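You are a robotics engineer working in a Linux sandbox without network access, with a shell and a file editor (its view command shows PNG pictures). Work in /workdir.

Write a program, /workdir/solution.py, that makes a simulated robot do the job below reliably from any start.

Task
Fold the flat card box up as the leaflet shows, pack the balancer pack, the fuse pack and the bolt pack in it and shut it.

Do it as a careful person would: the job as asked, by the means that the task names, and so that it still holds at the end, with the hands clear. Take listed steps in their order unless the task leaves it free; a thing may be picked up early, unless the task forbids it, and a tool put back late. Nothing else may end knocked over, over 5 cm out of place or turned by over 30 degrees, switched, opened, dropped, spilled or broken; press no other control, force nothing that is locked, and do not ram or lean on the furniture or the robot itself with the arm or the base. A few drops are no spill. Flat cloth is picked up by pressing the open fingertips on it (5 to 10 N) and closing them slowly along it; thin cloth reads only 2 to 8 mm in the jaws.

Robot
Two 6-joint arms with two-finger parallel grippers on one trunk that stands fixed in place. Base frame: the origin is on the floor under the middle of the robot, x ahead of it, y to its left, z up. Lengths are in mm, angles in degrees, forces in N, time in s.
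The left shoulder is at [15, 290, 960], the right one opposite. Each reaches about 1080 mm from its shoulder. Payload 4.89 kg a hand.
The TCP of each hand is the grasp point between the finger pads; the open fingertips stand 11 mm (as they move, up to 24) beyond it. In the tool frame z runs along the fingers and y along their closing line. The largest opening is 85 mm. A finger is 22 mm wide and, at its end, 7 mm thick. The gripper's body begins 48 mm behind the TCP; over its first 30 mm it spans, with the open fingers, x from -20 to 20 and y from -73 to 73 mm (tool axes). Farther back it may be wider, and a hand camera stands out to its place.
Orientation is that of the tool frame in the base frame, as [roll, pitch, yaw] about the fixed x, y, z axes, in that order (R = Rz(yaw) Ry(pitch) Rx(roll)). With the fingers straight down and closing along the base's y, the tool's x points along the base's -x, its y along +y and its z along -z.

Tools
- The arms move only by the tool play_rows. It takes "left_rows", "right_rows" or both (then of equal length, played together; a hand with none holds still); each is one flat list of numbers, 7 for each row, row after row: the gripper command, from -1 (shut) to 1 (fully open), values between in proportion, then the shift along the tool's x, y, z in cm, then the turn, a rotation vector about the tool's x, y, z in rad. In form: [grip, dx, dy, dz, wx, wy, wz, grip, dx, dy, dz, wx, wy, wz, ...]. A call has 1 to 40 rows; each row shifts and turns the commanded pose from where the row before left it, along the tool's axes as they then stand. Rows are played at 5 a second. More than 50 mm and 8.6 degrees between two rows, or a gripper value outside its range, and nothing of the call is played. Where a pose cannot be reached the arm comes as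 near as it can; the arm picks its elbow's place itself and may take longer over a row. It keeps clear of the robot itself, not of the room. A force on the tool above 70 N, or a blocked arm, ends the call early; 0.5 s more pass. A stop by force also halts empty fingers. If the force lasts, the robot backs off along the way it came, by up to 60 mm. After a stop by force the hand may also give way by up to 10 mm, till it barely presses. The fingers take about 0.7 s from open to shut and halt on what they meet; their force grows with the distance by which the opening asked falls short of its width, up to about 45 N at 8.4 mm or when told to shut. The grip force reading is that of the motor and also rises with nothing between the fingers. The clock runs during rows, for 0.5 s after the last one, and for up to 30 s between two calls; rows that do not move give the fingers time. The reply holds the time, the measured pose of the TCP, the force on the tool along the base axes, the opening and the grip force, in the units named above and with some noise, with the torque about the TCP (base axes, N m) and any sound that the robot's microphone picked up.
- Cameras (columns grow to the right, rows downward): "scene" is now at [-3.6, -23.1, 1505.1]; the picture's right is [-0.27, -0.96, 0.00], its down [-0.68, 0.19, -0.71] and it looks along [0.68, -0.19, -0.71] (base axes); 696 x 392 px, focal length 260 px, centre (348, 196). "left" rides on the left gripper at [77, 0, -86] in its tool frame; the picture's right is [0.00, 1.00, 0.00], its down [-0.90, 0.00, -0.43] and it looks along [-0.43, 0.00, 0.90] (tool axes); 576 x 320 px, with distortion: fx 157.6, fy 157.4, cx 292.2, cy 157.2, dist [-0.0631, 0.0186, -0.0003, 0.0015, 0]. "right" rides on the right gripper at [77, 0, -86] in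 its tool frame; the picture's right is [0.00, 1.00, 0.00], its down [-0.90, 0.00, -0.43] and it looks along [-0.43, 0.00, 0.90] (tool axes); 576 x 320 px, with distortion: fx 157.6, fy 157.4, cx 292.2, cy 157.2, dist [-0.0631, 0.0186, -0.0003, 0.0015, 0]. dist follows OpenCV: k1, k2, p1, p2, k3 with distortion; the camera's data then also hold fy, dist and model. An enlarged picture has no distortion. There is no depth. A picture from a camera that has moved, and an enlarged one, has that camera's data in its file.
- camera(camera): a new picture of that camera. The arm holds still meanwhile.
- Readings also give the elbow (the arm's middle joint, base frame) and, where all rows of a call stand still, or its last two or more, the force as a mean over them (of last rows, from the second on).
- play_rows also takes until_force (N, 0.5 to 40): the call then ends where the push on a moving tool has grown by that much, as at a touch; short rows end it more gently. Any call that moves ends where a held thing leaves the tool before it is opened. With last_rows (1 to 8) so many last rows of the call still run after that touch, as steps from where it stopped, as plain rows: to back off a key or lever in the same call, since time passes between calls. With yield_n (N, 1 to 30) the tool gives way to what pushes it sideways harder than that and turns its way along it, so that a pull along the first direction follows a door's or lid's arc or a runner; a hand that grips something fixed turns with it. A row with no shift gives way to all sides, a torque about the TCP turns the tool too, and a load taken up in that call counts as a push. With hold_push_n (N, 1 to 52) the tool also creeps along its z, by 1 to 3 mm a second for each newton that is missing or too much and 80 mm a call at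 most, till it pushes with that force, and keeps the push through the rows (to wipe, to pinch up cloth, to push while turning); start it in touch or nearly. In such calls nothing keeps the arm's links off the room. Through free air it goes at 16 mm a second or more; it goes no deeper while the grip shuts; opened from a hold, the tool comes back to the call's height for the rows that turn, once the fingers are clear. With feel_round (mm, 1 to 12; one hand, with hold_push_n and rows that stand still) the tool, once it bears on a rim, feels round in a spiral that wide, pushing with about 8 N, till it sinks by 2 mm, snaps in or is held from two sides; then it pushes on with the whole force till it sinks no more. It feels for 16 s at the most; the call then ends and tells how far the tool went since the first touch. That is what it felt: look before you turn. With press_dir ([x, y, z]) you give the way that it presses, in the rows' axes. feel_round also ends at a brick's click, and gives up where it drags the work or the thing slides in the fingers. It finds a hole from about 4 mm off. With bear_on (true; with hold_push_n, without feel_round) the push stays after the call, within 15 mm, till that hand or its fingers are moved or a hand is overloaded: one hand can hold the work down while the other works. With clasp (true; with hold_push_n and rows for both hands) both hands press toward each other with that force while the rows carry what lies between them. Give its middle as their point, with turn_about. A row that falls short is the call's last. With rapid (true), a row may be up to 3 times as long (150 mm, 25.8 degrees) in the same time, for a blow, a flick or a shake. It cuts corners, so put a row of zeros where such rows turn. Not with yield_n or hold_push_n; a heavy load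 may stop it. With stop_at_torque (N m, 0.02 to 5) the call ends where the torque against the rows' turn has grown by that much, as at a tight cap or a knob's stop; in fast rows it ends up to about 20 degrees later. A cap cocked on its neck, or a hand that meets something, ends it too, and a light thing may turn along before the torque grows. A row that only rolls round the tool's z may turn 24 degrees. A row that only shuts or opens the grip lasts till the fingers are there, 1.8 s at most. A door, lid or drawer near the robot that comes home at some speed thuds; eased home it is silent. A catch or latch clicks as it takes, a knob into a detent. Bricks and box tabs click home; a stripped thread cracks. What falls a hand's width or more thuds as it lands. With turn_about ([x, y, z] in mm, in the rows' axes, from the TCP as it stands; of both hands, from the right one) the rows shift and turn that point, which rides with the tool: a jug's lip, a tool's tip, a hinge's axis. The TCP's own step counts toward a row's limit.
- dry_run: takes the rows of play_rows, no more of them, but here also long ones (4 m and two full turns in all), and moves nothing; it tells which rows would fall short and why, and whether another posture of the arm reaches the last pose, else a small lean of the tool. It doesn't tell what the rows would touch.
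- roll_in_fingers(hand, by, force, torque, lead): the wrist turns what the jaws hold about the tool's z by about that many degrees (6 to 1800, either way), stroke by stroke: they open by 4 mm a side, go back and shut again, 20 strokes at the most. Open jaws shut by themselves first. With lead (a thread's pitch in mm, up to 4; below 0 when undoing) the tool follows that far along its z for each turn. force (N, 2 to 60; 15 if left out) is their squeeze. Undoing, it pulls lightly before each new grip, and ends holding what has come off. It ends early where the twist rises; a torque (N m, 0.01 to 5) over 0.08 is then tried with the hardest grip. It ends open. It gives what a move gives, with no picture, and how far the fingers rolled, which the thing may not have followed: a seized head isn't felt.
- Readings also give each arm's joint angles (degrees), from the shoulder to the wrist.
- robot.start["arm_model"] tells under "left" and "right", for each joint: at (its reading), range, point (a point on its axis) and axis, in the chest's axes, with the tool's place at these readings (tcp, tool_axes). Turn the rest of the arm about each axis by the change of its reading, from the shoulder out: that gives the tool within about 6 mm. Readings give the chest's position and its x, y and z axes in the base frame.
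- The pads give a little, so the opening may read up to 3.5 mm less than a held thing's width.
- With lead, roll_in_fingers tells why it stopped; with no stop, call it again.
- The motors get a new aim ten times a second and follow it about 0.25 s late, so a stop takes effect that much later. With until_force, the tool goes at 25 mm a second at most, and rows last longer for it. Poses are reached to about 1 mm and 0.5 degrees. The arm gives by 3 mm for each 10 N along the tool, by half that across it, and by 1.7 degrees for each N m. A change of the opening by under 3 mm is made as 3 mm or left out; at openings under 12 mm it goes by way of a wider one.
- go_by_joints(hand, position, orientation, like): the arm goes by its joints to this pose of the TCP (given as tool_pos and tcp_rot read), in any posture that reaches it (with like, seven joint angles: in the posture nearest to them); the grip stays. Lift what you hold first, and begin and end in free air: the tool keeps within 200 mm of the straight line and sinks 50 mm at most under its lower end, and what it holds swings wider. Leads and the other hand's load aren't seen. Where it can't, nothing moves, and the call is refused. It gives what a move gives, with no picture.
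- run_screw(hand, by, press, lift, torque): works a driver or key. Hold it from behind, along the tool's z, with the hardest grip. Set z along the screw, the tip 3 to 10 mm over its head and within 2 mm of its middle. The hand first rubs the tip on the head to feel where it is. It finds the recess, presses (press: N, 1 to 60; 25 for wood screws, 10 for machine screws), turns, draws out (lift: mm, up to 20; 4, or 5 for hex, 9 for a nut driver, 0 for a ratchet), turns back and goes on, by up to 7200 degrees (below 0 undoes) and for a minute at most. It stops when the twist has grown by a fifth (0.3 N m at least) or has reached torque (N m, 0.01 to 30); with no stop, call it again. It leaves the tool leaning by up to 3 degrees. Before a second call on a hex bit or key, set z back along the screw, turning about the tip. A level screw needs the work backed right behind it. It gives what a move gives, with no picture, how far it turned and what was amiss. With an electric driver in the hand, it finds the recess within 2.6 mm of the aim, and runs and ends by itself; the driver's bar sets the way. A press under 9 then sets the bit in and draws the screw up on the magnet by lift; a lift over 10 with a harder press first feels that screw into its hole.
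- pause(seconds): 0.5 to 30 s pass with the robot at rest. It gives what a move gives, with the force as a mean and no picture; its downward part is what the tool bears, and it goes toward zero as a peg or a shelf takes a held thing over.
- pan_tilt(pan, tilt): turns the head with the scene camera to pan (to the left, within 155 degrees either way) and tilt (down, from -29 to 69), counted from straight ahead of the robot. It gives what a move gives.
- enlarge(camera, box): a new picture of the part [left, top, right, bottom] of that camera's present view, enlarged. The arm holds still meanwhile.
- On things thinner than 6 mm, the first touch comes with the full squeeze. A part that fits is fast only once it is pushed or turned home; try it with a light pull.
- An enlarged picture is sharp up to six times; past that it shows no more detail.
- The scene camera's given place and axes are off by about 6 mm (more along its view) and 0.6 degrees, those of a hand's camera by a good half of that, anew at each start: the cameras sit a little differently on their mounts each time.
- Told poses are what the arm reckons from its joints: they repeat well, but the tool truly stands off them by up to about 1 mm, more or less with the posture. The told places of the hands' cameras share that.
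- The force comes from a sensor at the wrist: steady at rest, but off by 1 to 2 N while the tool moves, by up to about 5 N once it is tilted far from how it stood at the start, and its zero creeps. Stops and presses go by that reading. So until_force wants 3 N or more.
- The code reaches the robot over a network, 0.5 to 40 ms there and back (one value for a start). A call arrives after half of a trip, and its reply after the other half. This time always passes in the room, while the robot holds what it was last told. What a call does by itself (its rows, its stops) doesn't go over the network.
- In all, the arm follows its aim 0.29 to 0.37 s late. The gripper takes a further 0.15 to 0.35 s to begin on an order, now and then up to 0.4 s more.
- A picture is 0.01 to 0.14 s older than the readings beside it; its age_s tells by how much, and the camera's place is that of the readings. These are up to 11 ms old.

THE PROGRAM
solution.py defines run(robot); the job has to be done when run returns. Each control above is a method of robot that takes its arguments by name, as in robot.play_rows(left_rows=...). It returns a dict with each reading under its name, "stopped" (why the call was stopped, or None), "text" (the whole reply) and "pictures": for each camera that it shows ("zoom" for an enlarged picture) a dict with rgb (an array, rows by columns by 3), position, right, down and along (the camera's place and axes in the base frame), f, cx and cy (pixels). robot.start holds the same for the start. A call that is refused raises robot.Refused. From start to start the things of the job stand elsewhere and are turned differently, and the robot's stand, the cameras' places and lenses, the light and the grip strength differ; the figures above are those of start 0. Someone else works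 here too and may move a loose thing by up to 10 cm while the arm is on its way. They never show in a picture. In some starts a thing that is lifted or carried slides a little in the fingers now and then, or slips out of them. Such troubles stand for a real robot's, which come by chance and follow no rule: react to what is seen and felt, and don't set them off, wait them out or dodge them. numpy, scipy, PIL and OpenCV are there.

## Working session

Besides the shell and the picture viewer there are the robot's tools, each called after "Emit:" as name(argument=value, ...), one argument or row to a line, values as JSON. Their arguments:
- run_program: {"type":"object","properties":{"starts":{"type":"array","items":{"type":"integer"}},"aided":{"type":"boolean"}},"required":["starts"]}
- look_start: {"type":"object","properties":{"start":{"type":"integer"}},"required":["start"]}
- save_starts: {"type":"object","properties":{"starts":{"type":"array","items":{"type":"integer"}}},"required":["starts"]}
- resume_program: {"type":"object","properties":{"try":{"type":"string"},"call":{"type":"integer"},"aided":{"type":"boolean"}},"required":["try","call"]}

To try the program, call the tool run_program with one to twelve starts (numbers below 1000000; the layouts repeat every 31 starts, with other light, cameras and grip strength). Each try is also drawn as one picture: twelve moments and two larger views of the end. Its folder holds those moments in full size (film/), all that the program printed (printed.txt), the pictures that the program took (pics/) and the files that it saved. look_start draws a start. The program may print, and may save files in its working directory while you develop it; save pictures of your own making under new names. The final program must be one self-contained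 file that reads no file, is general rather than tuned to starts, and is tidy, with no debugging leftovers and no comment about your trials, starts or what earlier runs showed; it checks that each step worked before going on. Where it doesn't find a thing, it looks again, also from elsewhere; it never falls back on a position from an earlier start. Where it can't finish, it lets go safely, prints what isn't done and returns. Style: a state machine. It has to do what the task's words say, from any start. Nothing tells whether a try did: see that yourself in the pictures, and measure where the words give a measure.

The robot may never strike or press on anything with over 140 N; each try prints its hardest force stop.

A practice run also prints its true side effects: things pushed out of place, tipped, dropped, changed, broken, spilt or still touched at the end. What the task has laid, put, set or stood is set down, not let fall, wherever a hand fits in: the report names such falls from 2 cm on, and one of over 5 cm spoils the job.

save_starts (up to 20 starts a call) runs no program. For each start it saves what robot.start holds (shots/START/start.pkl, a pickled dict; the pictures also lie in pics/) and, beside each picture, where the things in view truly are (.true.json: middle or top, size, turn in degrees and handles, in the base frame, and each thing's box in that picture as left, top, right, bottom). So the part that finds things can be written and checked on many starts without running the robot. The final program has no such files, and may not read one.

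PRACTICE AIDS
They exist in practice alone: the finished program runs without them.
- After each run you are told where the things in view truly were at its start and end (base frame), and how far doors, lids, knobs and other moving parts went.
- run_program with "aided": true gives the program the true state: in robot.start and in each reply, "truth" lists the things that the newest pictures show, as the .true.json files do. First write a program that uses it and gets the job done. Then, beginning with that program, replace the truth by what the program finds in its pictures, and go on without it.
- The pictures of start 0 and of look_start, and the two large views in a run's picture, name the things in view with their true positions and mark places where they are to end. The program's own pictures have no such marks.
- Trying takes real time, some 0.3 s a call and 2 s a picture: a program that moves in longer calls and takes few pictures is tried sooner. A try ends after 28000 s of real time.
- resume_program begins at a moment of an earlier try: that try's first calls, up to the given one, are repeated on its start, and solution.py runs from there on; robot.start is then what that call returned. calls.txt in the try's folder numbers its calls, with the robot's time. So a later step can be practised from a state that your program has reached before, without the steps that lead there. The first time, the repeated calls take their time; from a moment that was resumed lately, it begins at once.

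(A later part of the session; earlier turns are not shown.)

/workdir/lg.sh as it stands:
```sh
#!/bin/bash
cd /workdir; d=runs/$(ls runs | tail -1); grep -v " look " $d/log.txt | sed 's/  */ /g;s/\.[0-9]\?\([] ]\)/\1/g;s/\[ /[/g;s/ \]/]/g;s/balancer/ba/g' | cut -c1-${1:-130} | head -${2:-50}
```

```bash
cd /workdir && ./lg.sh 110 45
```

```text
296 == pack the three packs t=0
301 carry ba [719 135 740] 92 err [-0 -0 0] 0 left (2, 34, 9) -> [766 -179 743] 269
304 spot left ba [719 135 740] 92 err [-0 -0 0] 0 r1.00
311 STAGED DROP ba
313 spot left ba [726 -200 740] 90 err [0 -2 -2] 0 r1.00
313 true [40 20 12] tilt 0
317 carry fuse [738 35 740] 162 err [-0 -0 0] 0 right (1, 0, 24) -> [818 -179 743] 89
320 spot right fuse [738 35 740] 162 err [-0 -0 0] 0 r1.00
327 STAGED DROP fuse
329 spot right fuse [799 -180 740] 79 (56, 17, 34) err [-4 -1 6] -13 r0.72 r0.68 r0.73 c0.69
329 true [-38 0 11] tilt 180
332 carry fuse [799 -180 740] 79 (56, 17, 34) err [-4 -1 6] -13 right (1, 0, 24) -> [818 -179 743] 89
335 spot right fuse [804 -180 740] 92 err [0 -1 -2] 0 r1.00
337 spot right fuse [804 -180 740] 92 err [0 -1 -2] 0 r1.00
337 true [-38 0 11] tilt 180
340 carry fuse [804 -180 740] 92 err [0 -1 -2] 0 right (1, 0, 9) -> [818 -179 743] 89
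343 spot right fuse [804 -179 740] 92 err [0 -0 -2] 0 r1.00
352 spot right fuse [816 -179 743] 88 err [-1 -0 0] -1 r0.99
352 true [-51 0 11] tilt 180
355 TROUBLE no hand gets at the bolt pack @ 
357 == pack the three packs t=772
358 TROUBLE no hand gets at the bolt pack @ 
360 == pack the three packs t=796
361 TROUBLE no hand gets at the bolt pack @ 
362 == pack the three packs t=822
363 TROUBLE no hand gets at the bolt pack @ 
364 == end t=848 cpu=90
```

```bash
cd /workdir && wc -l src/*.py && grep -n "def slots" -A40 src/4_table.py
```

```text
  281 src/1_base.py
  147 src/2_model.py
  331 src/3_vision.py
  183 src/4_table.py
  821 src/5_job.py
 1763 total
162:    def slots(self, pack):
163-        """The balancer pack goes in the middle of the box and the others beside it, all lying front to back."""
164-        slots = [pack.placed(self.box.to_base((x, 1, 3)), self.box.yaw + yaw)
165-                 for x in ((0,) if pack.name == "balancer" else (-52, 52)) for yaw in (90, -90)]
166-        return [slot for slot in slots if all(np.linalg.norm(slot.origin - other.origin) > 42 for other in self.others)]
167-
168-    def free_places(self, hands, pack, keep_off):
169-        """Places off the marked cells where a pack can later be taken the way that it goes into the box."""
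170-        table, grid = self.table, self.table.grid
171-        later = Planner(table, table.packing_place(self.box).bent(READY_TO_PACK), self.others, self.spare)
172-        free = table.free & ~keep_off & (later.box.to_own(grid.points)[..., 1] < BACK_Y + 30)
173-        for thing in (later.box, *self.others):
174-            free &= grid.distance(grid.cover(thing.shapes())) > 26
175-        if pack.name == "bolt":                               # it would not show on the white table
176-            free &= grid.points[..., 1] < table.left_end - 4
177-        points = grid.points[::5, ::5][(grid.distance(~free) > min(pack.size[:2]) / 2)[::5, ::5]]
178-        points = points[np.argsort(np.linalg.norm(points - later.box.to_base(-Y * 200), axis=1))]
179-        places = (pack.placed(point, pack.yaw + change) for point in points for change in (0, 30, -30, 60, -60, 90))
180-        quarters = (0, 2) if pack.name == "balancer" else (1, 3)
181-        handy = (place for place in places if free[grid.cells(place.corners())].all()
182-                 and later.transfer(later.grasps(hands, place, LEANS[:7], quarters, 1), place, later.slots(pack)[:2]))
183-        return [place.placed(place.origin, place.yaw + flip) for place in islice(handy, 30) for flip in (0, 180)]
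```

```bash
cd /workdir && cat src/4_table.py
```

```text
# ---------------------------------------------------------------- the table and the ways over it

def without_specks(mask, size=3):
    return cv2.morphologyEx(mask.astype(np.uint8), cv2.MORPH_OPEN, np.ones((size, size), np.uint8)) > 0


def table_top(view, grid, box):
    """The cells where the top of the table that the box lies on shows."""
    rgb = view.colours(view.project(grid.points))
    top, by_box = view.kinds(rgb)["table"], grid.distance(grid.cover(box.shapes(), view.position)) < 25
    if (top & by_box).sum() < 30:
        raise Trouble("the table is not to be seen")
    top = without_specks(top & (rgb[..., 2] > 0.6 * np.median(rgb[top & by_box, 2])))
    labels = cv2.connectedComponents((top | by_box).astype(np.uint8))[1]
    return top & (labels == labels[grid.cells(box.origin)])


class Table:
    """The table's front edge and left end, the free top (with the next table's front) and what else stands about."""

    def __init__(self, view, box, packs):
        self.z = box.origin[2]
        self.grid = grid = Grid(box.origin[:2] - vec(500, 700), box.origin[:2] + vec(500, 800), self.z, 4)
        top, white = table_top(view, grid, box), view.kinds(view.colours(view.project(grid.points)))["white"]
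        shapes = [shape for thing in (box, *packs) for shape in thing.shapes()]
        covered = grid.distance(grid.cover(shapes, view.position)) < 14
        x, y = grid.points[..., 0], grid.points[..., 1]

        columns = np.flatnonzero(top.sum(0) > 20)
        rows = top.argmax(0)[columns]
        bare = ~covered[rows, columns]
        self.slope, self.front = siegelslopes(x[rows, columns][bare] - 2, y[rows, columns][bare])
        self.left_end = np.median(np.where(top, y, -1e4).max(1)[top.sum(1) > 20])

        depth = x - self.front - self.slope * y
        beside = y > self.left_end - 6
        other = without_specks(~(top | covered | beside & white) & (depth > 15), 5)
        self.heights = other * np.where(beside, 50.0, np.minimum(20 + 3 * grid.cell * other.cumsum(0), 320))
        self.free = (grid.distance(other) > 22) & (depth > 12) & (~beside | (depth < 112))

    def place(self, box, depth, y):
        """The box square to the front edge, with the middle of its floor so far behind it."""
        return box.placed(vec(self.front + self.slope * y + depth, y, self.z), 180 - math.degrees(self.slope))

    def within_reach(self):
        """How far to the right the left hand gets along the edge while it stays upright."""
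        return 420 - math.sqrt(max(900 ** 2 - self.front ** 2, 0))

    def folding_place(self, box):
        return self.place(box, 56, np.clip(self.within_reach() - 50, self.left_end - 370, self.left_end - 213))

    def lid_place(self, box, depth=54):
        return self.place(box, depth, np.clip(self.within_reach() + 10, self.left_end - 260, self.left_end - 100))

    def packing_place(self, box):
        return self.lid_place(box, 98)


Grasp = namedtuple("Grasp", "hand quarter lean opening")
Stroke = namedtuple("Stroke", "hand point R shift")
SQUEEZE = 4
HOVER = 35
LEANS = 0, 8, -8, 15, -15, 25, -25, 34, -35, -45, -52


def grasp_pose(pack, grasp, opening=0, rise=0):
    """The hand on a pack: its camera toward one of the pack's four sides, leaning that way."""
    width = pack.size[1 - grasp.quarter % 2]
    R = turn(Z, pack.yaw + 90 * grasp.quarter) @ leaning(0, grasp.lean)
    height = max(pack.size[2] - 18, 0) + 4.5 + PAD_HALF_WIDTH * abs(sin_cos(grasp.lean)[0])
    return Pose(pack.origin + Z * (height + rise) - R[:, 2] * tip_reach(width), R, min(width + opening, FULL_GRIP))


def stroke_pose(pack, stroke, rise=0):
    """The closed fingertips on a point of a pack's top."""
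    return Pose(pack.to_base(stroke.point) + Z * rise - stroke.R @ lowest_tip(stroke.R), stroke.R, 0)


class Planner:
    """Finds grasps, places and ways that keep a hand and its load clear of everything; the back ears give a little."""

    def __init__(self, table, box, others, spare):
        self.table, self.others, self.spare = table, list(others), spare
        self.box = box.bent({name: min(angle, 87) for name, angle in box.angles.items() if "back ear" in name})
        self.box_low, self.box_high = box.corners().min(0) - 20, box.corners().max(0) + 20
        heights = table.heights.copy()
        for pack in self.others:
            heights[table.grid.cover(pack.shapes())] = pack.origin[2] + pack.size[2] - table.z
        self.heights = cv2.dilate(heights, np.ones((3, 3), np.uint8))

    def clear(self, hand, poses, margin, load=()):
        if not all(hand.reaches(pose, self.spare) for pose in poses):
            return False
        body = np.array([*hand_points(poses[-1].grip), *load])
        points = np.concatenate([part for pose in poses for part in (pose.p + body @ pose.R.T, *hand.limbs(pose))])
        above = points[:, 2] - self.table.z - self.heights[self.table.grid.cells(points)]
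        by_box = points[((points > self.box_low) & (points < self.box_high)).all(1)]
        return above.min() > margin + self.spare and self.box.clearance(by_box) > margin + self.spare

    def way(self, hand, start, goal, pack=None):
        """The lowest clear way between two poses, with the pack that is held at the start; or None."""
        load = (pack.corners() - start.p) @ start.R if pack else ()
        nearer = [pose.p + unit(hand.shoulder - pose.p) * 120 + Z * 40 for pose in (start, goal)]
        over_box = [self.box.to_base(point) for point in ((-190, 0, 120), (0, -40, 150), (0, -40, 260))]
        detours = [[], *[[point] for point in nearer + over_box], [nearer[0], over_box[2]], [over_box[2], nearer[1]]]
        for detour in detours:
            for height in (60, 105, 150):
                ends = [pose._replace(p=vec(*pose.p[:2], max(pose.p[2], self.table.z + height))) for pose in (start, goal)]
                corners = np.array([ends[0].p, *detour, ends[1].p])
                gone = np.r_[0, np.linalg.norm(np.diff(corners, axis=0), axis=1).cumsum()]
                count = max(math.ceil(gone[-1] / 20), steps_between(start, goal, 20, 8))
                line = np.transpose([np.interp(np.linspace(0, gone[-1], count + 1)[1:], gone, axis) for axis in corners.T])
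                poses = [pose._replace(p=p) for pose, p in zip(hand.sweep(*ends, count), line)]
                if self.clear(hand, poses, 9, load):
                    return [ends[0], *poses]
        return None

    def grasps(self, hands, pack, leans=LEANS, quarters=range(4), margin=0):
        """The grasps that fit a pack, the most upright first."""
        for lean in leans:
            for hand in hands:
                for quarter in sorted(quarters, key=lambda k: abs(wrap(pack.yaw + 90 * k - 180))):
                    for opening in (24, 9):
                        grasp = Grasp(hand, quarter, lean, opening)
                        if self.fits(pack, grasp, opening, margin):
                            yield grasp
                            break

    def fits(self, pack, grasp, opening, margin=0):
        return self.clear(grasp.hand, [grasp_pose(pack, grasp, opening, rise) for rise in (0, 15, 30, 45)], margin)

    def transfer(self, grasps, pack, places):
        """One of the grasps and one of the places that the pack can be carried to with it; or None."""
        for grasp in grasps:
            for place in islice((place for place in places if self.fits(place, grasp, 6, 1 - self.spare)), 4):
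                if self.way(grasp.hand, grasp_pose(pack, grasp), grasp_pose(place, grasp), pack):
                    return grasp, place
        return None

    def stroke(self, hands, pack):
        """A way for a fingertip on a pack's top to draw it along the table to where it can be grasped; or None."""
        length, width, height = pack.size
        points = [vec(x * (length / 2 - 11), y * (width / 2 - 10), height) for x, y in product((0, -1, 1), repeat=2)]
        shifts = [turn(Z, angle) @ X * -length for length in (100, 50) for angle in (0, -30, 30, -60, 60, -90, 90, -130, 130)]
        for shift in shifts:
            track = [pack.placed(pack.origin + shift * part, pack.yaw) for part in np.linspace(0.15, 1, 7)]
            tops = np.concatenate([place.corners()[1::2] for place in track])
            if (self.heights[self.table.grid.cells(tops)].any() or self.box.clearance(tops - Z * (height - 4)) < 5
                    or not self.table.free[self.table.grid.cells(track[-1].corners())].all()
                    or not any(self.grasps(hands, track[-1], LEANS[:9], margin=3))):
                continue
            for point, lean, hand, roll in product(points, (0, 20, 35, 45, 54), hands, (90, -90)):
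                radial = pack.origin - hand.shoulder
                upright = leaning(0, 0, math.degrees(math.atan2(radial[1], radial[0])) + roll)
                stroke = Stroke(hand, point, turn(np.cross(radial, Z), lean) @ upright, shift)
                if self.clear(hand, [stroke_pose(place, stroke) for place in (pack, *track)], 0):
                    return stroke
        return None

    def slots(self, pack):
        """The balancer pack goes in the middle of the box and the others beside it, all lying front to back."""
        slots = [pack.placed(self.box.to_base((x, 1, 3)), self.box.yaw + yaw)
                 for x in ((0,) if pack.name == "balancer" else (-52, 52)) for yaw in (90, -90)]
        return [slot for slot in slots if all(np.linalg.norm(slot.origin - other.origin) > 42 for other in self.others)]

    def free_places(self, hands, pack, keep_off):
        """Places off the marked cells where a pack can later be taken the way that it goes into the box."""
        table, grid = self.table, self.table.grid
        later = Planner(table, table.packing_place(self.box).bent(READY_TO_PACK), self.others, self.spare)
        free = table.free & ~keep_off & (later.box.to_own(grid.points)[..., 1] < BACK_Y + 30)
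        for thing in (later.box, *self.others):
            free &= grid.distance(grid.cover(thing.shapes())) > 26
        if pack.name == "bolt":                               # it would not show on the white table
            free &= grid.points[..., 1] < table.left_end - 4
        points = grid.points[::5, ::5][(grid.distance(~free) > min(pack.size[:2]) / 2)[::5, ::5]]
        points = points[np.argsort(np.linalg.norm(points - later.box.to_base(-Y * 200), axis=1))]
        places = (pack.placed(point, pack.yaw + change) for point in points for change in (0, 30, -30, 60, -60, 90))
        quarters = (0, 2) if pack.name == "balancer" else (1, 3)
        handy = (place for place in places if free[grid.cells(place.corners())].all()
                 and later.transfer(later.grasps(hands, place, LEANS[:7], quarters, 1), place, later.slots(pack)[:2]))
        return [place.placed(place.origin, place.yaw + flip) for place in islice(handy, 30) for flip in (0, 180)]
```

```bash
cd /workdir && sed -n 1,420p src/5_job.py
```

```text
# ---------------------------------------------------------------- the job

SET_ROWS = 24                # rows for which a crease is held bent so that it takes a set
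FLOOR_HOLD = vec(0, -35, 3), leaning(-35)
BACK_HOLD = vec(0, 50, 3), leaning(38)
WALL_PRESS = vec(-40, -68, RIM + 2), turn(Z, 35) @ leaning(45)
TRAY_HOLD = vec(0, 10, 3), leaning(-30, 0, 90)
TRIES = 4

State = namedtuple("State", "task work bends", defaults=[()])


class Lever:
    """A closed fingertip that works a panel round its crease from outside."""

    def __init__(self, box, name, along, R):
        panel = PANELS[name]
        self.box, self.R, self.out, self.length = box, R, panel.out, panel.length
        self.hinge = panel.hinge + panel.along * along
        self.point = lowest_tip(R) - (panel.out @ R) * (PAD_HALF_WIDTH, PAD_THICKNESS, 0)
        self.flare = FINGER_FLARE * abs(panel.out @ R[:, 1])

    def at(self, out, up, lean=0):
        return self.box.pose(self.hinge + self.out * out + Z * up, turn(np.cross(Z, self.out), lean) @ self.R, self.point)

    def arc(self, angle, radius, lean=0):
        s, c = sin_cos(angle)
        return self.at(radius * c + HALF_CARD * s, radius * s - HALF_CARD * c, lean)

    def under(self, angle, lean, lap=13):
        """The panel's edge rides on the leaning finger until the fingertip meets its face."""
        if angle >= 90 - lean + self.flare:
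            return self.arc(angle, self.length - lap, lean)
        (s, c), (lean_s, lean_c) = sin_cos(angle), sin_cos(lean - self.flare)
        return self.at(self.length * c + HALF_CARD * s - lap * lean_s, self.length * s - HALF_CARD * c - lap * lean_c, lean)


class Job:
    """The state machine. Each state looks, does what is still to do, and checks the outcome."""

    def __init__(self, robot):
        self.robot = robot
        self.arms = Arms(robot)
        self.left, self.right = self.arms.hands
        self.scene = Camera(robot, "scene")
        self.eyes = {hand: Camera(robot, hand.name, hand) for hand in self.arms.hands}
        self.box = Box(vec(850, -200, TABLE_HEIGHT), 180)
        self.table = None
        self.packs, self.stowed, self.attempts = {}, set(), Counter()
        self.states = [
            State("find the box and the packs", self.survey),
            State("check the head's camera against the flat box", lambda: self.calibrate(self.right)),
            State("lay the flat box along the table's edge", self.lay_out),
            State("check all cameras against the flat box", lambda: self.calibrate(self.right, self.left)),
            State("check that the box lies free and in its place", self.lay_out),
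            State("fold the sides up", self.fold_sides, ("side", "ear")),
            State("fold the back ears in", self.fold_back_ears, "back ear"),
            State("fold the far front ear in", self.fold_far_front_ear, "front ear"),
            State("fold the near front ear in", self.fold_near_front_ear, "front ear"),
            State("crease the top of the front wall", self.crease_inner_wall, "inner wall"),
            State("raise the front wall", self.raise_front_wall, "front wall"),
            State("roll the front wall over and lock it", self.close_front),
            State("slide the tray along the edge", self.slide_tray),
            State("fold the lid's wings and flap", self.fold_lid_edges, ("wing", "flap")),
            State("raise the back wall", self.raise_back_wall, "back wall"),
            State("pack the three packs", self.pack),
            State("shut the lid", self.shut),
        ]

    def run(self):
        to_do, failures = list(self.states), 0
        while to_do and failures < TRIES:
            state = to_do[0]
            try:
                if failures and state.bends:
                    self.look(check=[name for name in NAMES if name.endswith(state.bends)])
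                state.work()
                to_do, failures = to_do[1:], 0
            except (Trouble, self.robot.Refused) as trouble:
                print(f"Could not {state.task}: {trouble}")
                self.let_go()
                failures += 1
        print("Not done: " + "; ".join(state.task for state in to_do) if to_do else "The box is folded, packed and shut.")

    # ------------------------------------------------------------ getting about

    def above(self, height):
        return self.box.origin[2] + height

    def other(self, hand):
        return self.right if hand is self.left else self.left

    def upright(self, hand, point, roll=0):
        """The hand's orientation, in the box's axes, as upright as its reach allows at a point of the box."""
        tip = self.box.to_base(point)
        return self.box.axes.T @ hand.lean_to_reach(tip, self.box.axes @ leaning(0, 0, roll), np.cross(tip - hand.shoulder, Z))

    def hovering(self, hand, point, roll=0):
        return self.box.pose(point, self.upright(hand, point, roll), Z * tip_reach(0), FULL_GRIP)

    def resting(self, hand):
        place = (480, 300) if hand is self.left else (400, -540)
        return Pose(vec(*place, self.above(260)), leaning(0, 0, 180), hand.aim.grip)

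    def stand_clear(self, *hands):
        for hand in hands or self.arms.hands:
            self.release(hand)
            if np.linalg.norm(hand.aim.p - self.resting(hand).p) > 20:
                self.go(hand, self.resting(hand))

    def go(self, hand, goal):
        """Takes an empty hand to a pose, round whatever is known to stand in the way."""
        way = self.table and self.planner().way(hand, hand.aim, goal)
        if way:
            self.arms.move({hand: way[::2] + way[-1:]})
        else: print('NOWAY', hand.name, hand.aim.p.round(), goal.p.round())
        self.arms.travel({hand: goal}, self.above(0 if way else 260))

    def release(self, hand):
        if hand.bearing is not None:
            self.arms.lift(hand, 100)

    def fingertip(self, hand, point, R, height):
        """The closed hand at some height over a point of the box, leaning no more than it must."""
        R = self.box.axes.T @ hand.lean_to_reach(self.box.to_base(point + Z * 50), self.box.axes @ R, self.box.axes @ Y)
        return self.box.pose(vec(*point[:2], height), R, lowest_tip(R))

    def press_on(self, hand, point, R, force):
        self.arms.move({hand: [self.fingertip(hand, point, R, z) for z in (90, *(point[2] + vec(9, 2, -1)))]})
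        self.arms.bear(hand, force, point)

    def hold(self, hand, point, R, force):
        """Holds the box down with a closed fingertip, after a last look at where it lies."""
        if hand.bearing is not None and np.allclose(hand.bearing, point):
            return
        self.release(hand)
        for _ in range(3):
            aimed = self.box.origin
            self.arms.travel({hand: self.fingertip(hand, point, R, 90)}, self.above(115))
            self.look()
            if np.linalg.norm(self.box.origin - aimed) < 8:
                return self.press_on(hand, point, R, force)
        raise Trouble("the box does not stay where it was seen")

    def let_go(self):
        """Sets down what is held, and takes the hands off the work, the one that holds the box last."""
        for hand in sorted(self.arms.hands, key=lambda hand: hand.bearing is not None):
            try:
                hand.sync()
                if hand.loaded:
                    self.arms.feel(hand, hand.shifted(Z * (self.above(15) - hand.p[2])), 4, step=4)
                    hand.loaded = False
                if 3 < hand.width < 75:
                    self.arms.move({hand: [hand.gripping(hand.width + 10)]}, still=3)
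                if hand.p[2] < self.above(200):
                    self.arms.lift(hand, 90)
            except (Trouble, self.robot.Refused) as trouble:
                print(f"The {hand.name} hand could not let go: {trouble}")
        try:
            self.stand_clear()
        except (Trouble, self.robot.Refused) as trouble:
            print(f"The hands could not stand clear: {trouble}")

    # ------------------------------------------------------------ looking

    def look(self, expected=None, check=()):
        """Measures the box anew: creases near their expected angles, those to check at any angle."""
        expected = expected or {}
        box = self.box.bent(expected)
        loose = [*expected, *check]
        for reach in (0, 130):
            view = self.scene.look_at(box.corners(), 20 + reach)
            if reach:
                _, box = match(view, box, "card", reach, box.yaw + np.arange(-40, 41, 2), 4)
                view = self.scene.look_at(box.corners(), 20)
            fitted = box.bent({})
            fit_box([view], fitted, loose)
            for name in check:
                scan_angle([view], fitted, name, -30 if name.endswith(" ear") else 0, 115)
            fit_box([view], fitted, loose, (3, 2, 1.5))
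            for ball in np.concatenate([hand.limbs(hand.aim) for hand in self.arms.hands]):
                view.black_out(ball)
            if Edges(view, fitted, 5).support() > 0.75:
                self.box = fitted
                return
        raise Trouble("the box is not to be seen in the shape that it should have")

    def look_over_table(self):
        """With the hands aside, finds the packs wherever they are."""
        self.stand_clear()
        for pan in (None, 10, -35):
            if pan is not None:
                self.turn_head(pan)
            view = self.table_view()
            packs = {name: self.find_on_table(view, name) or self.packs.get(name) for name in PACK_SIZES}
            if all(packs.values()):
                self.packs = packs
                return view
        raise Trouble("not all three packs are to be seen")

    def table_view(self):
        return self.scene.look_at(np.array([*self.table_corners, self.table_corners[1] + Y * 220]), 30)

    def find_on_table(self, view, name):
        """Looks for a pack's colour where it was, then all over, and takes a closer look at whatever has it."""
        view, best = View(self.scene, view.picture), Match(1.12, None)
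        searches = [(self.packs[name], 120)] if name in self.packs else []
        searches += [(Pack(name, self.table_corners.mean(0), 0), np.ptp(self.table_corners, axis=0)[:2] / 2 + 20)] * 5
        for guess, reach in searches:
            colour, pack = match_colour(view, guess, reach)
            if colour > 0.4:
                close = self.scene.look_at(pack.corners(), 40)
                for size in {pack.size, PACK_SIZES[name]}:
                    rim, found = match_rim(close, Pack(name, pack.origin, 0, size), 25)
                    best = best.or_better(rim + colour / 2 - 0.08 * (size != PACK_SIZES[name]), found)
                if best.score > 1.24:
                    break
                view.black_out(pack.corners())
        return best.thing

    def turn_head(self, pan):
        self.robot.pan_tilt(pan=pan, tilt=43)
        return self.scene.overview()

    def spot(self, hand, pack, reach):
        """Looks for a pack with a hand's camera."""
        return find_pack(self.eyes[hand].look_at(pack.corners(), reach), pack, reach)

    def planner(self, pack=None, spare=0):
        return Planner(self.table, self.box, [other for other in self.packs.values() if other is not pack], spare)

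    # ------------------------------------------------------------ states: making ready

    def survey(self):
        self.arms.travel({hand: self.resting(hand) for hand in self.arms.hands}, self.above(260))
        for pan in (-15, 25, -55):
            view = self.turn_head(pan)
            score, box = match(view, self.box, "card", vec(400, 700), range(0, 360, 6), 8)
            if score > 0.6:
                break
        else:
            raise Trouble("the flat box is not to be seen")
        view.learn_table_colour(self.round_about(box))
        grid = Grid(box.origin - 700, box.origin + 700, box.origin[2], 8)
        top = grid.points[table_top(view, grid, box)]
        low, high = np.percentile(top, (0.3, 99.7), axis=0)
        self.table_corners = np.array([(x, y, low[2]) for x in (low[0], high[0]) for y in (low[1], high[1])])
        view = self.look_over_table()
        _, self.box = match(view, box, "card", 24, box.yaw + np.arange(-5, 6), 3)
        fit_box([view], self.box)
        self.table = Table(view, self.box, self.packs.values())
        self.feel_height()

    @staticmethod
    def round_about(box):
        return box.to_base([(175 * c, 60 + 290 * s, 0) for s, c in map(sin_cos, range(360))])

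    def feel_height(self):
        hand, point = self.right, self.box.to_base((-20, 150, 3))
        R = hand.lean_to_reach(point + Z * 80, leaning(0, 0, 180), -Y)
        tip = R @ lowest_tip(R)
        self.arms.travel({hand: Pose(point + Z * 30 - tip, R, 0)}, self.above(100))
        if not self.arms.feel(hand, hand.shifted(-Z * 70), 4, step=3):
            raise Trouble("the flat box is not to be felt")
        self.table.z = self.box.origin[2] = self.table_corners[:, 2] = hand.p[2] + tip[2] - 2.5

    def lay_out(self):
        """Moves the packs out of the way and slides the flat box to where it will be folded."""
        self.look()
        for _ in range(6):
            goal = self.table.folding_place(self.box)
            self.clear_way(goal, [[(0, -193, 0), (0, -200, 0)], [(-146, -115, 0), (-146, 115, 0)]])
            if self.is_at(goal):
                return
            spots = {self.left: (vec(40, -110, 3), leaning(-20)), self.right: (vec(20, 170, 3), leaning(0))}
            if np.linalg.norm((self.box.to_base(spots[self.left][0]) - self.left.shoulder)[:2]) > 1010:
                spots = {self.right: (vec(20, 30, 3), leaning(0))}
            self.slide(goal, spots)
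        raise Trouble("the flat box does not come to its place")

    def clear_way(self, goal, edges=()):
        """Parks the packs that lie where the box will pass, or by edges where fingers will come down.

        It also fetches those that take a long, low arm, since the open box will leave little room for that.
        """
        grid = self.table.grid
        tray = np.concatenate([goal.shapes()[0], self.table.packing_place(self.box).shapes()[0]])
        edges = [*map(goal.to_base, edges), self.table.lid_place(self.box).to_base([(-134, 186, 0), (-134, 243, 0)])]
        gap = np.minimum(grid.distance(self.swept(goal) | grid.cover([tray])) - 16, grid.distance(grid.cover(edges)) - 40)
        far = np.all([np.linalg.norm(grid.points - hand.shoulder, axis=2) > 970 for hand in self.arms.hands], axis=0)
        for _ in range(9):
            in_the_way = [pack for pack in self.packs.values() if gap[grid.cells(pack.corners())].min() < 0]
            far_off = [pack for pack in self.packs.values() if far[grid.cells(pack.origin)]]
            if not (any(self.park(pack, gap < 10) for pack in in_the_way)
                    or any(self.park(pack, (gap < 10) | far) for pack in far_off)
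                    or any(map(self.draw_out, in_the_way + far_off))):
                break
            self.stand_clear()
            self.look()
        if in_the_way:
            raise Trouble("a pack lies in the way")

    def swept(self, goal):
        shift, swing = goal.origin - self.box.origin, wrap(goal.yaw - self.box.yaw)
        return self.table.grid.cover([shape for t in np.linspace(0, 1.1, 9) for shape in
                                      self.box.placed(self.box.origin + shift * t, self.box.yaw + swing * t).shapes()])

    def is_at(self, goal):
        off = goal.to_own(self.box.origin)
        return abs(off[0]) < 6 and abs(off[1]) < 12 and abs(wrap(goal.yaw - self.box.yaw)) < 2

    def slide(self, goal, spots):
        """Presses fingertips on the box and draws it along.

        They slip a little, so they go farther. One that the box only turns about presses lightly, or it would brake it.
        """
        shifts = {hand: goal.to_base(point) - self.box.to_base(point) for hand, (point, _) in spots.items()}
        longest = max(np.linalg.norm(shift) for shift in shifts.values())
        downs, ends = {}, {}
        for hand, (point, R) in spots.items():
            self.release(hand)
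            start, R = self.box.to_base(point), goal.axes @ R
            end, press = start + 1.1 * shifts[hand], 2.5 + 6.5 * np.linalg.norm(shifts[hand]) / longest
            for place in (start, end):
                R = hand.lean_to_reach(place + Z * 60, R, np.cross(place - hand.shoulder, Z))
            downs[hand], ends[hand] = (Pose(place - Z * press - R @ lowest_tip(R), R, 0) for place in (start, end))
        self.arms.travel({hand: pose._replace(p=pose.p + Z * 18) for hand, pose in downs.items()}, self.above(105))
        self.arms.move({hand: [pose] for hand, pose in downs.items()}, step=5, still=1)
        self.arms.move({hand: [Pose(p, pose.R, 0) for p in np.linspace(hand.aim.p, pose.p, 14)] for hand, pose in ends.items()}, still=1)
        self.arms.move({hand: [hand.shifted(Z * 15), hand.shifted(Z * 85)] for hand in spots})
        self.box = self.box.placed(goal.origin, goal.yaw)
        self.look()

    def bring_to(self, goal, spots):
        for _ in range(4):
            if self.is_at(goal):
                return
            self.slide(goal, spots)
        raise Trouble("the box does not slide to its place")

    def calibrate(self, *hands):
        """Each hand looks at the flat box from opposite sides, which shows how every camera sits."""
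        stands = {self.left: ((40, -120, -80), (20, -20, 80)), self.right: ((30, 0, 80), (30, 150, -80))}
        views = []
        for hand in hands:
            self.stand_clear(self.other(hand))
            for x, y, roll in stands[hand]:
                self.go(hand, self.hovering(hand, (x, y, 120), roll))
                views.append(self.eyes[hand].look_at(self.box.corners(), 25))
                views[-1].learn_table_colour(self.round_about(self.box))
        self.stand_clear()
        seen = self.scene.look_at(self.box.corners(), 20)
        fit_box([seen], self.box)
        _, box = match(views[0], self.box, "card", 40, self.box.yaw + np.arange(-2, 3), 2)
        if fit_box(views, box, windows=(10, 7, 4, 2.5, 1.5, 1.5), calibrate=True) < 0.7:
            raise Trouble("the hands' pictures do not agree")
        self.scene.error[:3] += (box.origin - self.box.origin) @ seen.axes
        seen.correct()
        if fit_box([*views, seen], box, windows=(6, 4, 2.5, 1.5, 1.5, 1.5), calibrate=True) < 0.7:
            raise Trouble("the cameras' pictures do not agree")
        self.box = box
        self.table = Table(self.look_over_table(), self.box, self.packs.values())

    # ------------------------------------------------------------ states: folding

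    def pry(self, hand, lever, angle, preload=6):
        """Sets a fingertip on the table, wedges it against a flat panel's edge and lifts that."""
        length = lever.length
        self.arms.travel({hand: lever.at(length + 10, 7)}, self.above(115))
        if not self.arms.feel(hand, lever.at(length + 10, -10), 3.5):
            raise Trouble("the table is not to be felt")
        table_felt = Z * (hand.aim.p[2] - lever.at(length, -1).p[2])
        lever.hinge = lever.hinge + table_felt
        self.arms.move({hand: [lever.arc(0, length - preload)]}, step=4, still=2)
        way = [lever.arc(a, length - preload) for a in np.linspace(0, angle, int(angle / 5) + 1)]
        way += way[-1:] * 4 + [lever.arc(a, length - 3) for a in np.linspace(angle, 0.55 * angle, 5)]
        self.arms.move({hand: way + [lever.arc(angle / 2, length + 14)]})
        lever.hinge = lever.hinge - table_felt

    def crease(self, hand, pose_at, start, end, back_to):
        """Bends a crease well past its angle, holds it there and lets it spring back gently."""
        self.arms.move({hand: [pose_at(a) for a in np.linspace(start, end, int((end - start) / 8) + 2)]},
                       step=12, still=SET_ROWS)
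        self.arms.move({hand: [pose_at(a) for a in np.linspace(end, back_to, int((end - back_to) / 8) + 2)]})

    def lean_at_edge(self, x):
        """How far the right hand may lean toward the robot there before its arm folds up on itself."""
        return np.clip((self.box.to_base(X * x)[0] - 370) / 4, 18, 35)

    def lift_edge(self, hand, R, name, out, angles_at, end):
        """Bends a crease by a finger under the edge of a panel that stands out over the table."""
        def pose_at(angle, gap=0):
            return self.box.bent(angles_at(angle)).touching(name, out, 82, R, gap)

        first, outside = pose_at(0, 3), self.box.axes @ X * 28
        self.arms.travel({hand: first._replace(p=first.p + outside)}, self.above(115))
        self.arms.move({hand: [first]}, step=12)
        self.crease(hand, pose_at, 0, end, 0.4 * end)
        self.arms.move({hand: [hand.shifted(outside * 1.5), hand.shifted(outside * 1.5 + Z * 70)]})

    def fold_up(self, name, along, overbend):
        """Folds a side or a wing with the right hand. The near ones stand out over the table's edge."""
        hand, angle, near = self.right, self.box.angles[name], name.startswith("near")
        lever, lean = Lever(self.box, name, along, leaning(30)), self.lean_at_edge(150) * near
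        if not near and angle < 18:
            self.pry(hand, Lever(self.box, name, along - 20, leaning(30)), 58)
            angle, height = 24, 0
        else:
            height = 115
        first = lever.under(angle - 6, lean)
        self.arms.travel({hand: first._replace(p=first.p + self.box.axes @ lever.out * 16)}, self.above(height))
        self.crease(hand, lambda a: lever.under(a, lean), angle - 6, overbend, 65)
        away = self.box.axes @ lever.out * 20
        self.arms.move({hand: [hand.shifted(away), hand.shifted(away + Z * 65)]})

    def fold_ear(self, hand, name, overbend):
        """Sweeps an upright fingertip round the end of a side, taking the ear with it."""
        outward, onward = PANELS[PANELS[name].parent].out, PANELS[name].out
```

```bash
cd /workdir && sed -n 590,821p src/5_job.py
```

```text
            if self.box.angles["flap"] > 43:
                return
            lever = Lever(self.box, "flap", 0, leaning(0))
            if self.box.angles["flap"] < 25:
                self.pry(hand, lever, 75, 7)
            else:
                self.arms.travel({hand: lever.arc(35, lever.length + 14)}, self.above(115))
            self.arms.move({hand: [lever.at(lever.length + 10, 11, FINGER_FLARE)]})
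            self.crease(hand, lambda a: lever.under(a, FINGER_FLARE), 30, bend, 35)
            self.arms.move({hand: [lever.at(60, 30, 20), lever.at(70, 90, 10)]})
            self.look({"flap": 50}, ["flap"])
        raise Trouble("the flap does not stay bent")

    def raise_back_wall(self):
        """Lifts the lid by its overhanging edge, close to the back wall, so that only that crease bends."""
        if self.box.angles["back wall"] < 30:
            self.hold(self.left, *TRAY_HOLD, 40)
            self.lift_edge(self.right, leaning(20, self.lean_at_edge(100)), "lid", 70,
                           lambda a: {"back wall": a, "lid": min(a / 3, 8)}, 91)
            self.arms.move({self.right: [self.right.shifted(self.box.axes @ vec(0, 140, 60))]})
            self.look({"back wall": 45, "lid": 3}, ["back wall"])
        if self.box.angles["back wall"] < 30:
            raise Trouble("the back wall does not stay up")
        self.bring_to(self.table.packing_place(self.box), {self.left: TRAY_HOLD})

    # ------------------------------------------------------------ states: packing

    def approach(self, hand, pack, pose):
        """Takes a hand over a pack and gives the pack as seen from there; None if it lies there no more."""
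        self.stand_clear(self.other(hand))
        self.go(hand, pose)
        seen = self.spot(hand, pack, 25)
        if not seen or seen.size != pack.size or np.linalg.norm(seen.origin - pack.origin) > 28:
            return None
        self.packs[pack.name] = seen.placed(seen.origin, pack.yaw + wrap(seen.yaw - pack.yaw, 180))
        return self.packs[pack.name]

    def leave(self, hand, pack):
        """Lifts a hand off a pack and looks where that is now."""
        rises = [hand.shifted(Z * rise) for rise in np.arange(0, self.above(105) - hand.aim.p[2], 5)]
        self.arms.move({hand: [hand.aim, *filter(hand.reaches, rises)][-1:]}, still=1)
        self.find_again(hand, pack)

    def carry(self, pack, grasp, place):
        """Takes a pack to a place and tells whether it was set down there."""
        hand, arrived = grasp.hand, False
        seen = self.approach(hand, pack, grasp_pose(pack, grasp, grasp.opening, HOVER))
        if seen:
            pack, planner = seen, self.planner(seen)
            way = planner.way(hand, *(grasp_pose(where, grasp, -SQUEEZE) for where in (pack, place)), pack)
            try:
                if way and planner.fits(pack, grasp, grasp.opening) and self.pick_up(pack, grasp):
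                    arrived = self.set_down(grasp, way, place)
            except Slipped:
                hand.loaded = False
                pack = pack.placed(vec(*hand.p[:2], self.above(0)), pack.yaw)
        self.leave(hand, place if arrived else pack)
        return arrived

    def draw_out(self, pack):
        """Draws a pack that no grasp fits into the open, if a fingertip gets at it."""
        hands = self.arms.hands
        stroke = not any(self.planner(pack, 3).grasps(hands, pack, LEANS[:9])) and self.planner(pack).stroke(hands, pack)
        if not stroke:
            return False
        hand = stroke.hand
        seen = self.approach(hand, pack, stroke_pose(pack, stroke, 20))
        if seen and self.arms.feel(hand, stroke_pose(seen, stroke, -6), 4):
            self.arms.move({hand: [hand.shifted(part * stroke.shift - Z * 1.2) for part in (0, 1)]}, step=6, still=1)
            pack = seen.placed(seen.origin + stroke.shift, seen.yaw)
        self.leave(hand, pack)
        return True

    def pick_up(self, pack, grasp):
        hand, pose = grasp.hand, grasp_pose(pack, grasp)
        self.arms.move({hand: [grasp_pose(pack, grasp, grasp.opening, 20)]}, step=15, still=1)
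        if self.arms.feel(hand, grasp_pose(pack, grasp, grasp.opening), 6, step=5):
            return False
        self.arms.move({hand: [pose._replace(grip=pose.grip - SQUEEZE)]}, still=4)
        hand.loaded = abs(hand.width - pose.grip) < SQUEEZE - 1.2
        if not hand.loaded:
            self.arms.move({hand: [grasp_pose(pack, grasp, grasp.opening)]}, still=3)
        return hand.loaded

    def set_down(self, grasp, way, place):
        """Lowers the pack till it touches. If that is too soon, something lies there, and it goes back."""
        hand, goal = grasp.hand, grasp_pose(place, grasp, -SQUEEZE)
        start = hand.aim
        self.arms.move({hand: way}, step=25, still=2)
        if hand.width < goal.grip + 1:
            raise Slipped
        self.arms.move({hand: [goal._replace(p=goal.p + Z * 26)]}, step=20)
        self.arms.feel(hand, goal._replace(p=goal.p - Z * 4), 4, step=3)
        arrived = hand.p[2] < goal.p[2] + 11
        if not arrived:
            self.arms.move({hand: way[::-1] + [start._replace(p=start.p + Z * 15)]}, step=25)
            self.arms.feel(hand, start._replace(p=start.p - Z * 4), 4, step=3)
        hand.loaded = False
        self.arms.move({hand: [hand.gripping(goal.grip + SQUEEZE + 6)]}, still=3)
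        return arrived

    def find_again(self, hand, pack):
        """Finds a pack: where it should be, else anywhere on the table, in the box or close behind it."""
        name = pack.name
        self.packs[name] = pack
        found = self.spot(hand, pack, 40) or self.spot(hand, pack, 90)
        if not found:
            self.stand_clear()
            found = self.find_on_table(self.table_view(), name)
        for point in ((0, 0, 3), (-150, -40, 0), (-150, 180, 0)):
            if not found:
                self.go(self.right, self.hovering(self.right, point + vec(-20, -20, 190)))
                found = self.spot(self.right, Pack(name, self.box.to_base(point), 0), 110)
        if not found:
            raise Trouble(f"the {name} pack is not to be seen")
        self.packs[name] = found

    def all_seen_packed(self):
        """Looks into the box from above."""
        self.go(self.left, self.hovering(self.left, (-20, -10, 110)))
        view = self.eyes[self.left].look_at(self.box.shapes()[0], 15)
        inside = {name: find_pack(view, Pack(name, self.box.to_base(Z * 3), 0), 70) for name in PACK_SIZES}
        for name, pack in inside.items():
            if pack:
                self.packs[name] = pack
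            else:
                self.find_again(self.left, self.packs[name])
        return all(map(self.is_packed, self.packs.values()))

    def park(self, pack, keep_off=np.False_):
        """Moves a pack to a free place, if there is one."""
        planner, hands = self.planner(pack, 3), self.arms.hands
        plan = planner.transfer(planner.grasps(hands, pack), pack, planner.free_places(hands, pack, keep_off))
        if plan:
            self.carry(pack, *plan)
        return bool(plan)

    def is_packed(self, pack):
        """Whether it lies in the box, clear of the lid and of where the wings and the flap come in."""
        return (np.abs(self.box.to_own(pack.corners()) - (0, 4, 0)) < (80, 58, 52)).all()

    def pack(self):
        """The balancer pack goes in first, while there is room for the fingers beside it."""
        for _ in range(14):
            self.stand_clear()
            self.look()
            waiting = [pack for name, pack in self.packs.items() if not (name in self.stowed and self.is_packed(pack))]
            if waiting:
                pack = waiting[0]
                beside = [other for other in waiting[1:] if np.linalg.norm(other.origin - pack.origin) < 110]
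                if not (self.stow(pack) or self.park(pack) or self.draw_out(pack) or any(map(self.park, beside))):
                    raise Trouble(f"no hand gets at the {pack.name} pack")
            elif self.all_seen_packed():
                return
        raise Trouble("the packs do not come to lie in the box")

    def stow(self, pack):
        """Moves a pack to its slot, if a hand can. One that has fallen well into the box may stay if none can."""
        name, planner = pack.name, self.planner(pack, 3)
        plan = planner.transfer(planner.grasps(self.arms.hands, pack), pack, planner.slots(pack))
        self.stowed.discard(name)
        self.attempts[name] += 1
        may_stay = self.is_packed(pack) and (not plan or self.attempts[name] > TRIES)
        if may_stay or plan and self.carry(pack, *plan):
            self.stowed.add(name)
        return may_stay or bool(plan)

    # ------------------------------------------------------------ states: shutting

    def shut(self):
        self.stand_clear()
        self.look(check=["back wall", "lid", "flap"])
        self.tip_lid_over()
        self.tuck_flap()
        self.arms.move({self.right: [self.on_lid(a) for a in np.linspace(77, 92, 8)]}, still=SET_ROWS)
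        self.arms.move({self.right: [self.right.shifted(self.box.axes @ shift) for shift in (vec(0, 6, 10), vec(0, 60, 150))]}, step=25)
        self.stand_clear()
        self.look({"back wall": 88, "lid": 92, "flap": 88})
        if abs(self.box.angles["back wall"] + self.box.angles["lid"] - 180) > 5:
            raise Trouble("the lid does not stay down")

    def tip_lid_over(self):
        """Pushes the back wall upright and the lid over the box, while the left hand holds the front."""
        left, right = self.left, self.right
        self.hold(left, vec(0, -71, RIM), leaning(-55), 35)

        def pose_at(wall, lid, lean, grip=0, gap=0):
            return self.box.bent({"back wall": wall, "lid": lid}).touching("lid", 82, 0, leaning(lean), gap, grip, 1)

        wall, lid = self.box.angles["back wall"], self.box.angles["lid"]
        first = pose_at(wall, lid, 72, gap=22)
        self.arms.travel({right: first._replace(p=first.p + self.box.axes @ X * 170)}, 0)
        way = [first] + [pose_at(*state) for state in np.linspace((wall, lid, 72), (89, max(lid, 9), 61), 12)]
        way += [pose_at(89, a, np.interp(a, (9, 60), (61, 30)), np.interp(a, (9, 35), (0, FULL_GRIP)))
                for a in np.linspace(max(lid, 9), 55, 13)]
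        self.arms.move({right: way}, step=25, still=2)
        self.arms.lift(left, 24)
        self.arms.move({left: [left.shifted(self.box.axes @ vec(0, -85, 10))], right: [way[-1]]}, step=20)
        self.arms.move({right: [self.on_lid(a) for a in (58, 61, 64)]}, still=2)
        self.look({"back wall": 89, "lid": 64, "flap": self.box.angles["flap"]})

    def on_lid(self, angle):
        """The right hand wide open, one fingertip behind the back wall and the other on the lid."""
        s, c = sin_cos(90 - angle)
        lean = 90 - angle + math.degrees(math.asin((HALF_CARD + 14.5 * c - s) / FULL_GRIP))
        return self.box.pose(vec(0, BACK_Y + 1, 42), leaning(lean), vec(0, -FULL_GRIP / 2, tip_reach(FULL_GRIP)), FULL_GRIP)

    def tuck_flap(self):
        """The left fingertip bends the flap's edge in past the front wall and guides it down like a shoehorn."""
        left, right, R = self.left, self.right, leaning(-5, 0, -90)
        R = self.box.axes.T @ left.lean_to_reach(self.box.to_base((0, -70, 70)), self.box.axes @ R, self.box.axes @ Y)

        def horn(y, z):
            return self.box.pose(vec(0, y, z), R, vec(-PAD_HALF_WIDTH, 0, tip_reach(0)))

        def flap_edge(angle):
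            return self.box.to_own(self.box.bent({"flap": angle}).shapes()[NAMES.index("flap")][1])[1:]

        edges = [flap_edge(a) for a in np.arange(self.box.angles["flap"], 125, 5)]
        way = [horn(y - 2, max(z - 15, RIM + 3)) for y, z in edges if y < -60]
        way.append(horn(-60, RIM + 3))
        self.arms.travel({left: horn(edges[0][0] - 35, edges[0][1] - 15)}, 0)
        self.arms.move({left: way, right: [self.on_lid(65)]}, step=4, still=2)
        self.arms.move({left: way[-1:], right: [self.on_lid(a) for a in (69, 73, 75, 77)]}, step=3, still=2)
        jammed = right.force[2] > 12
        self.arms.move({left: [horn(-90, RIM + 6), horn(-140, 110)], right: [right.aim]}, step=12)
        if jammed:
            raise Trouble("the flap caught on the front wall")


def run(robot):
    Job(robot).run()
```

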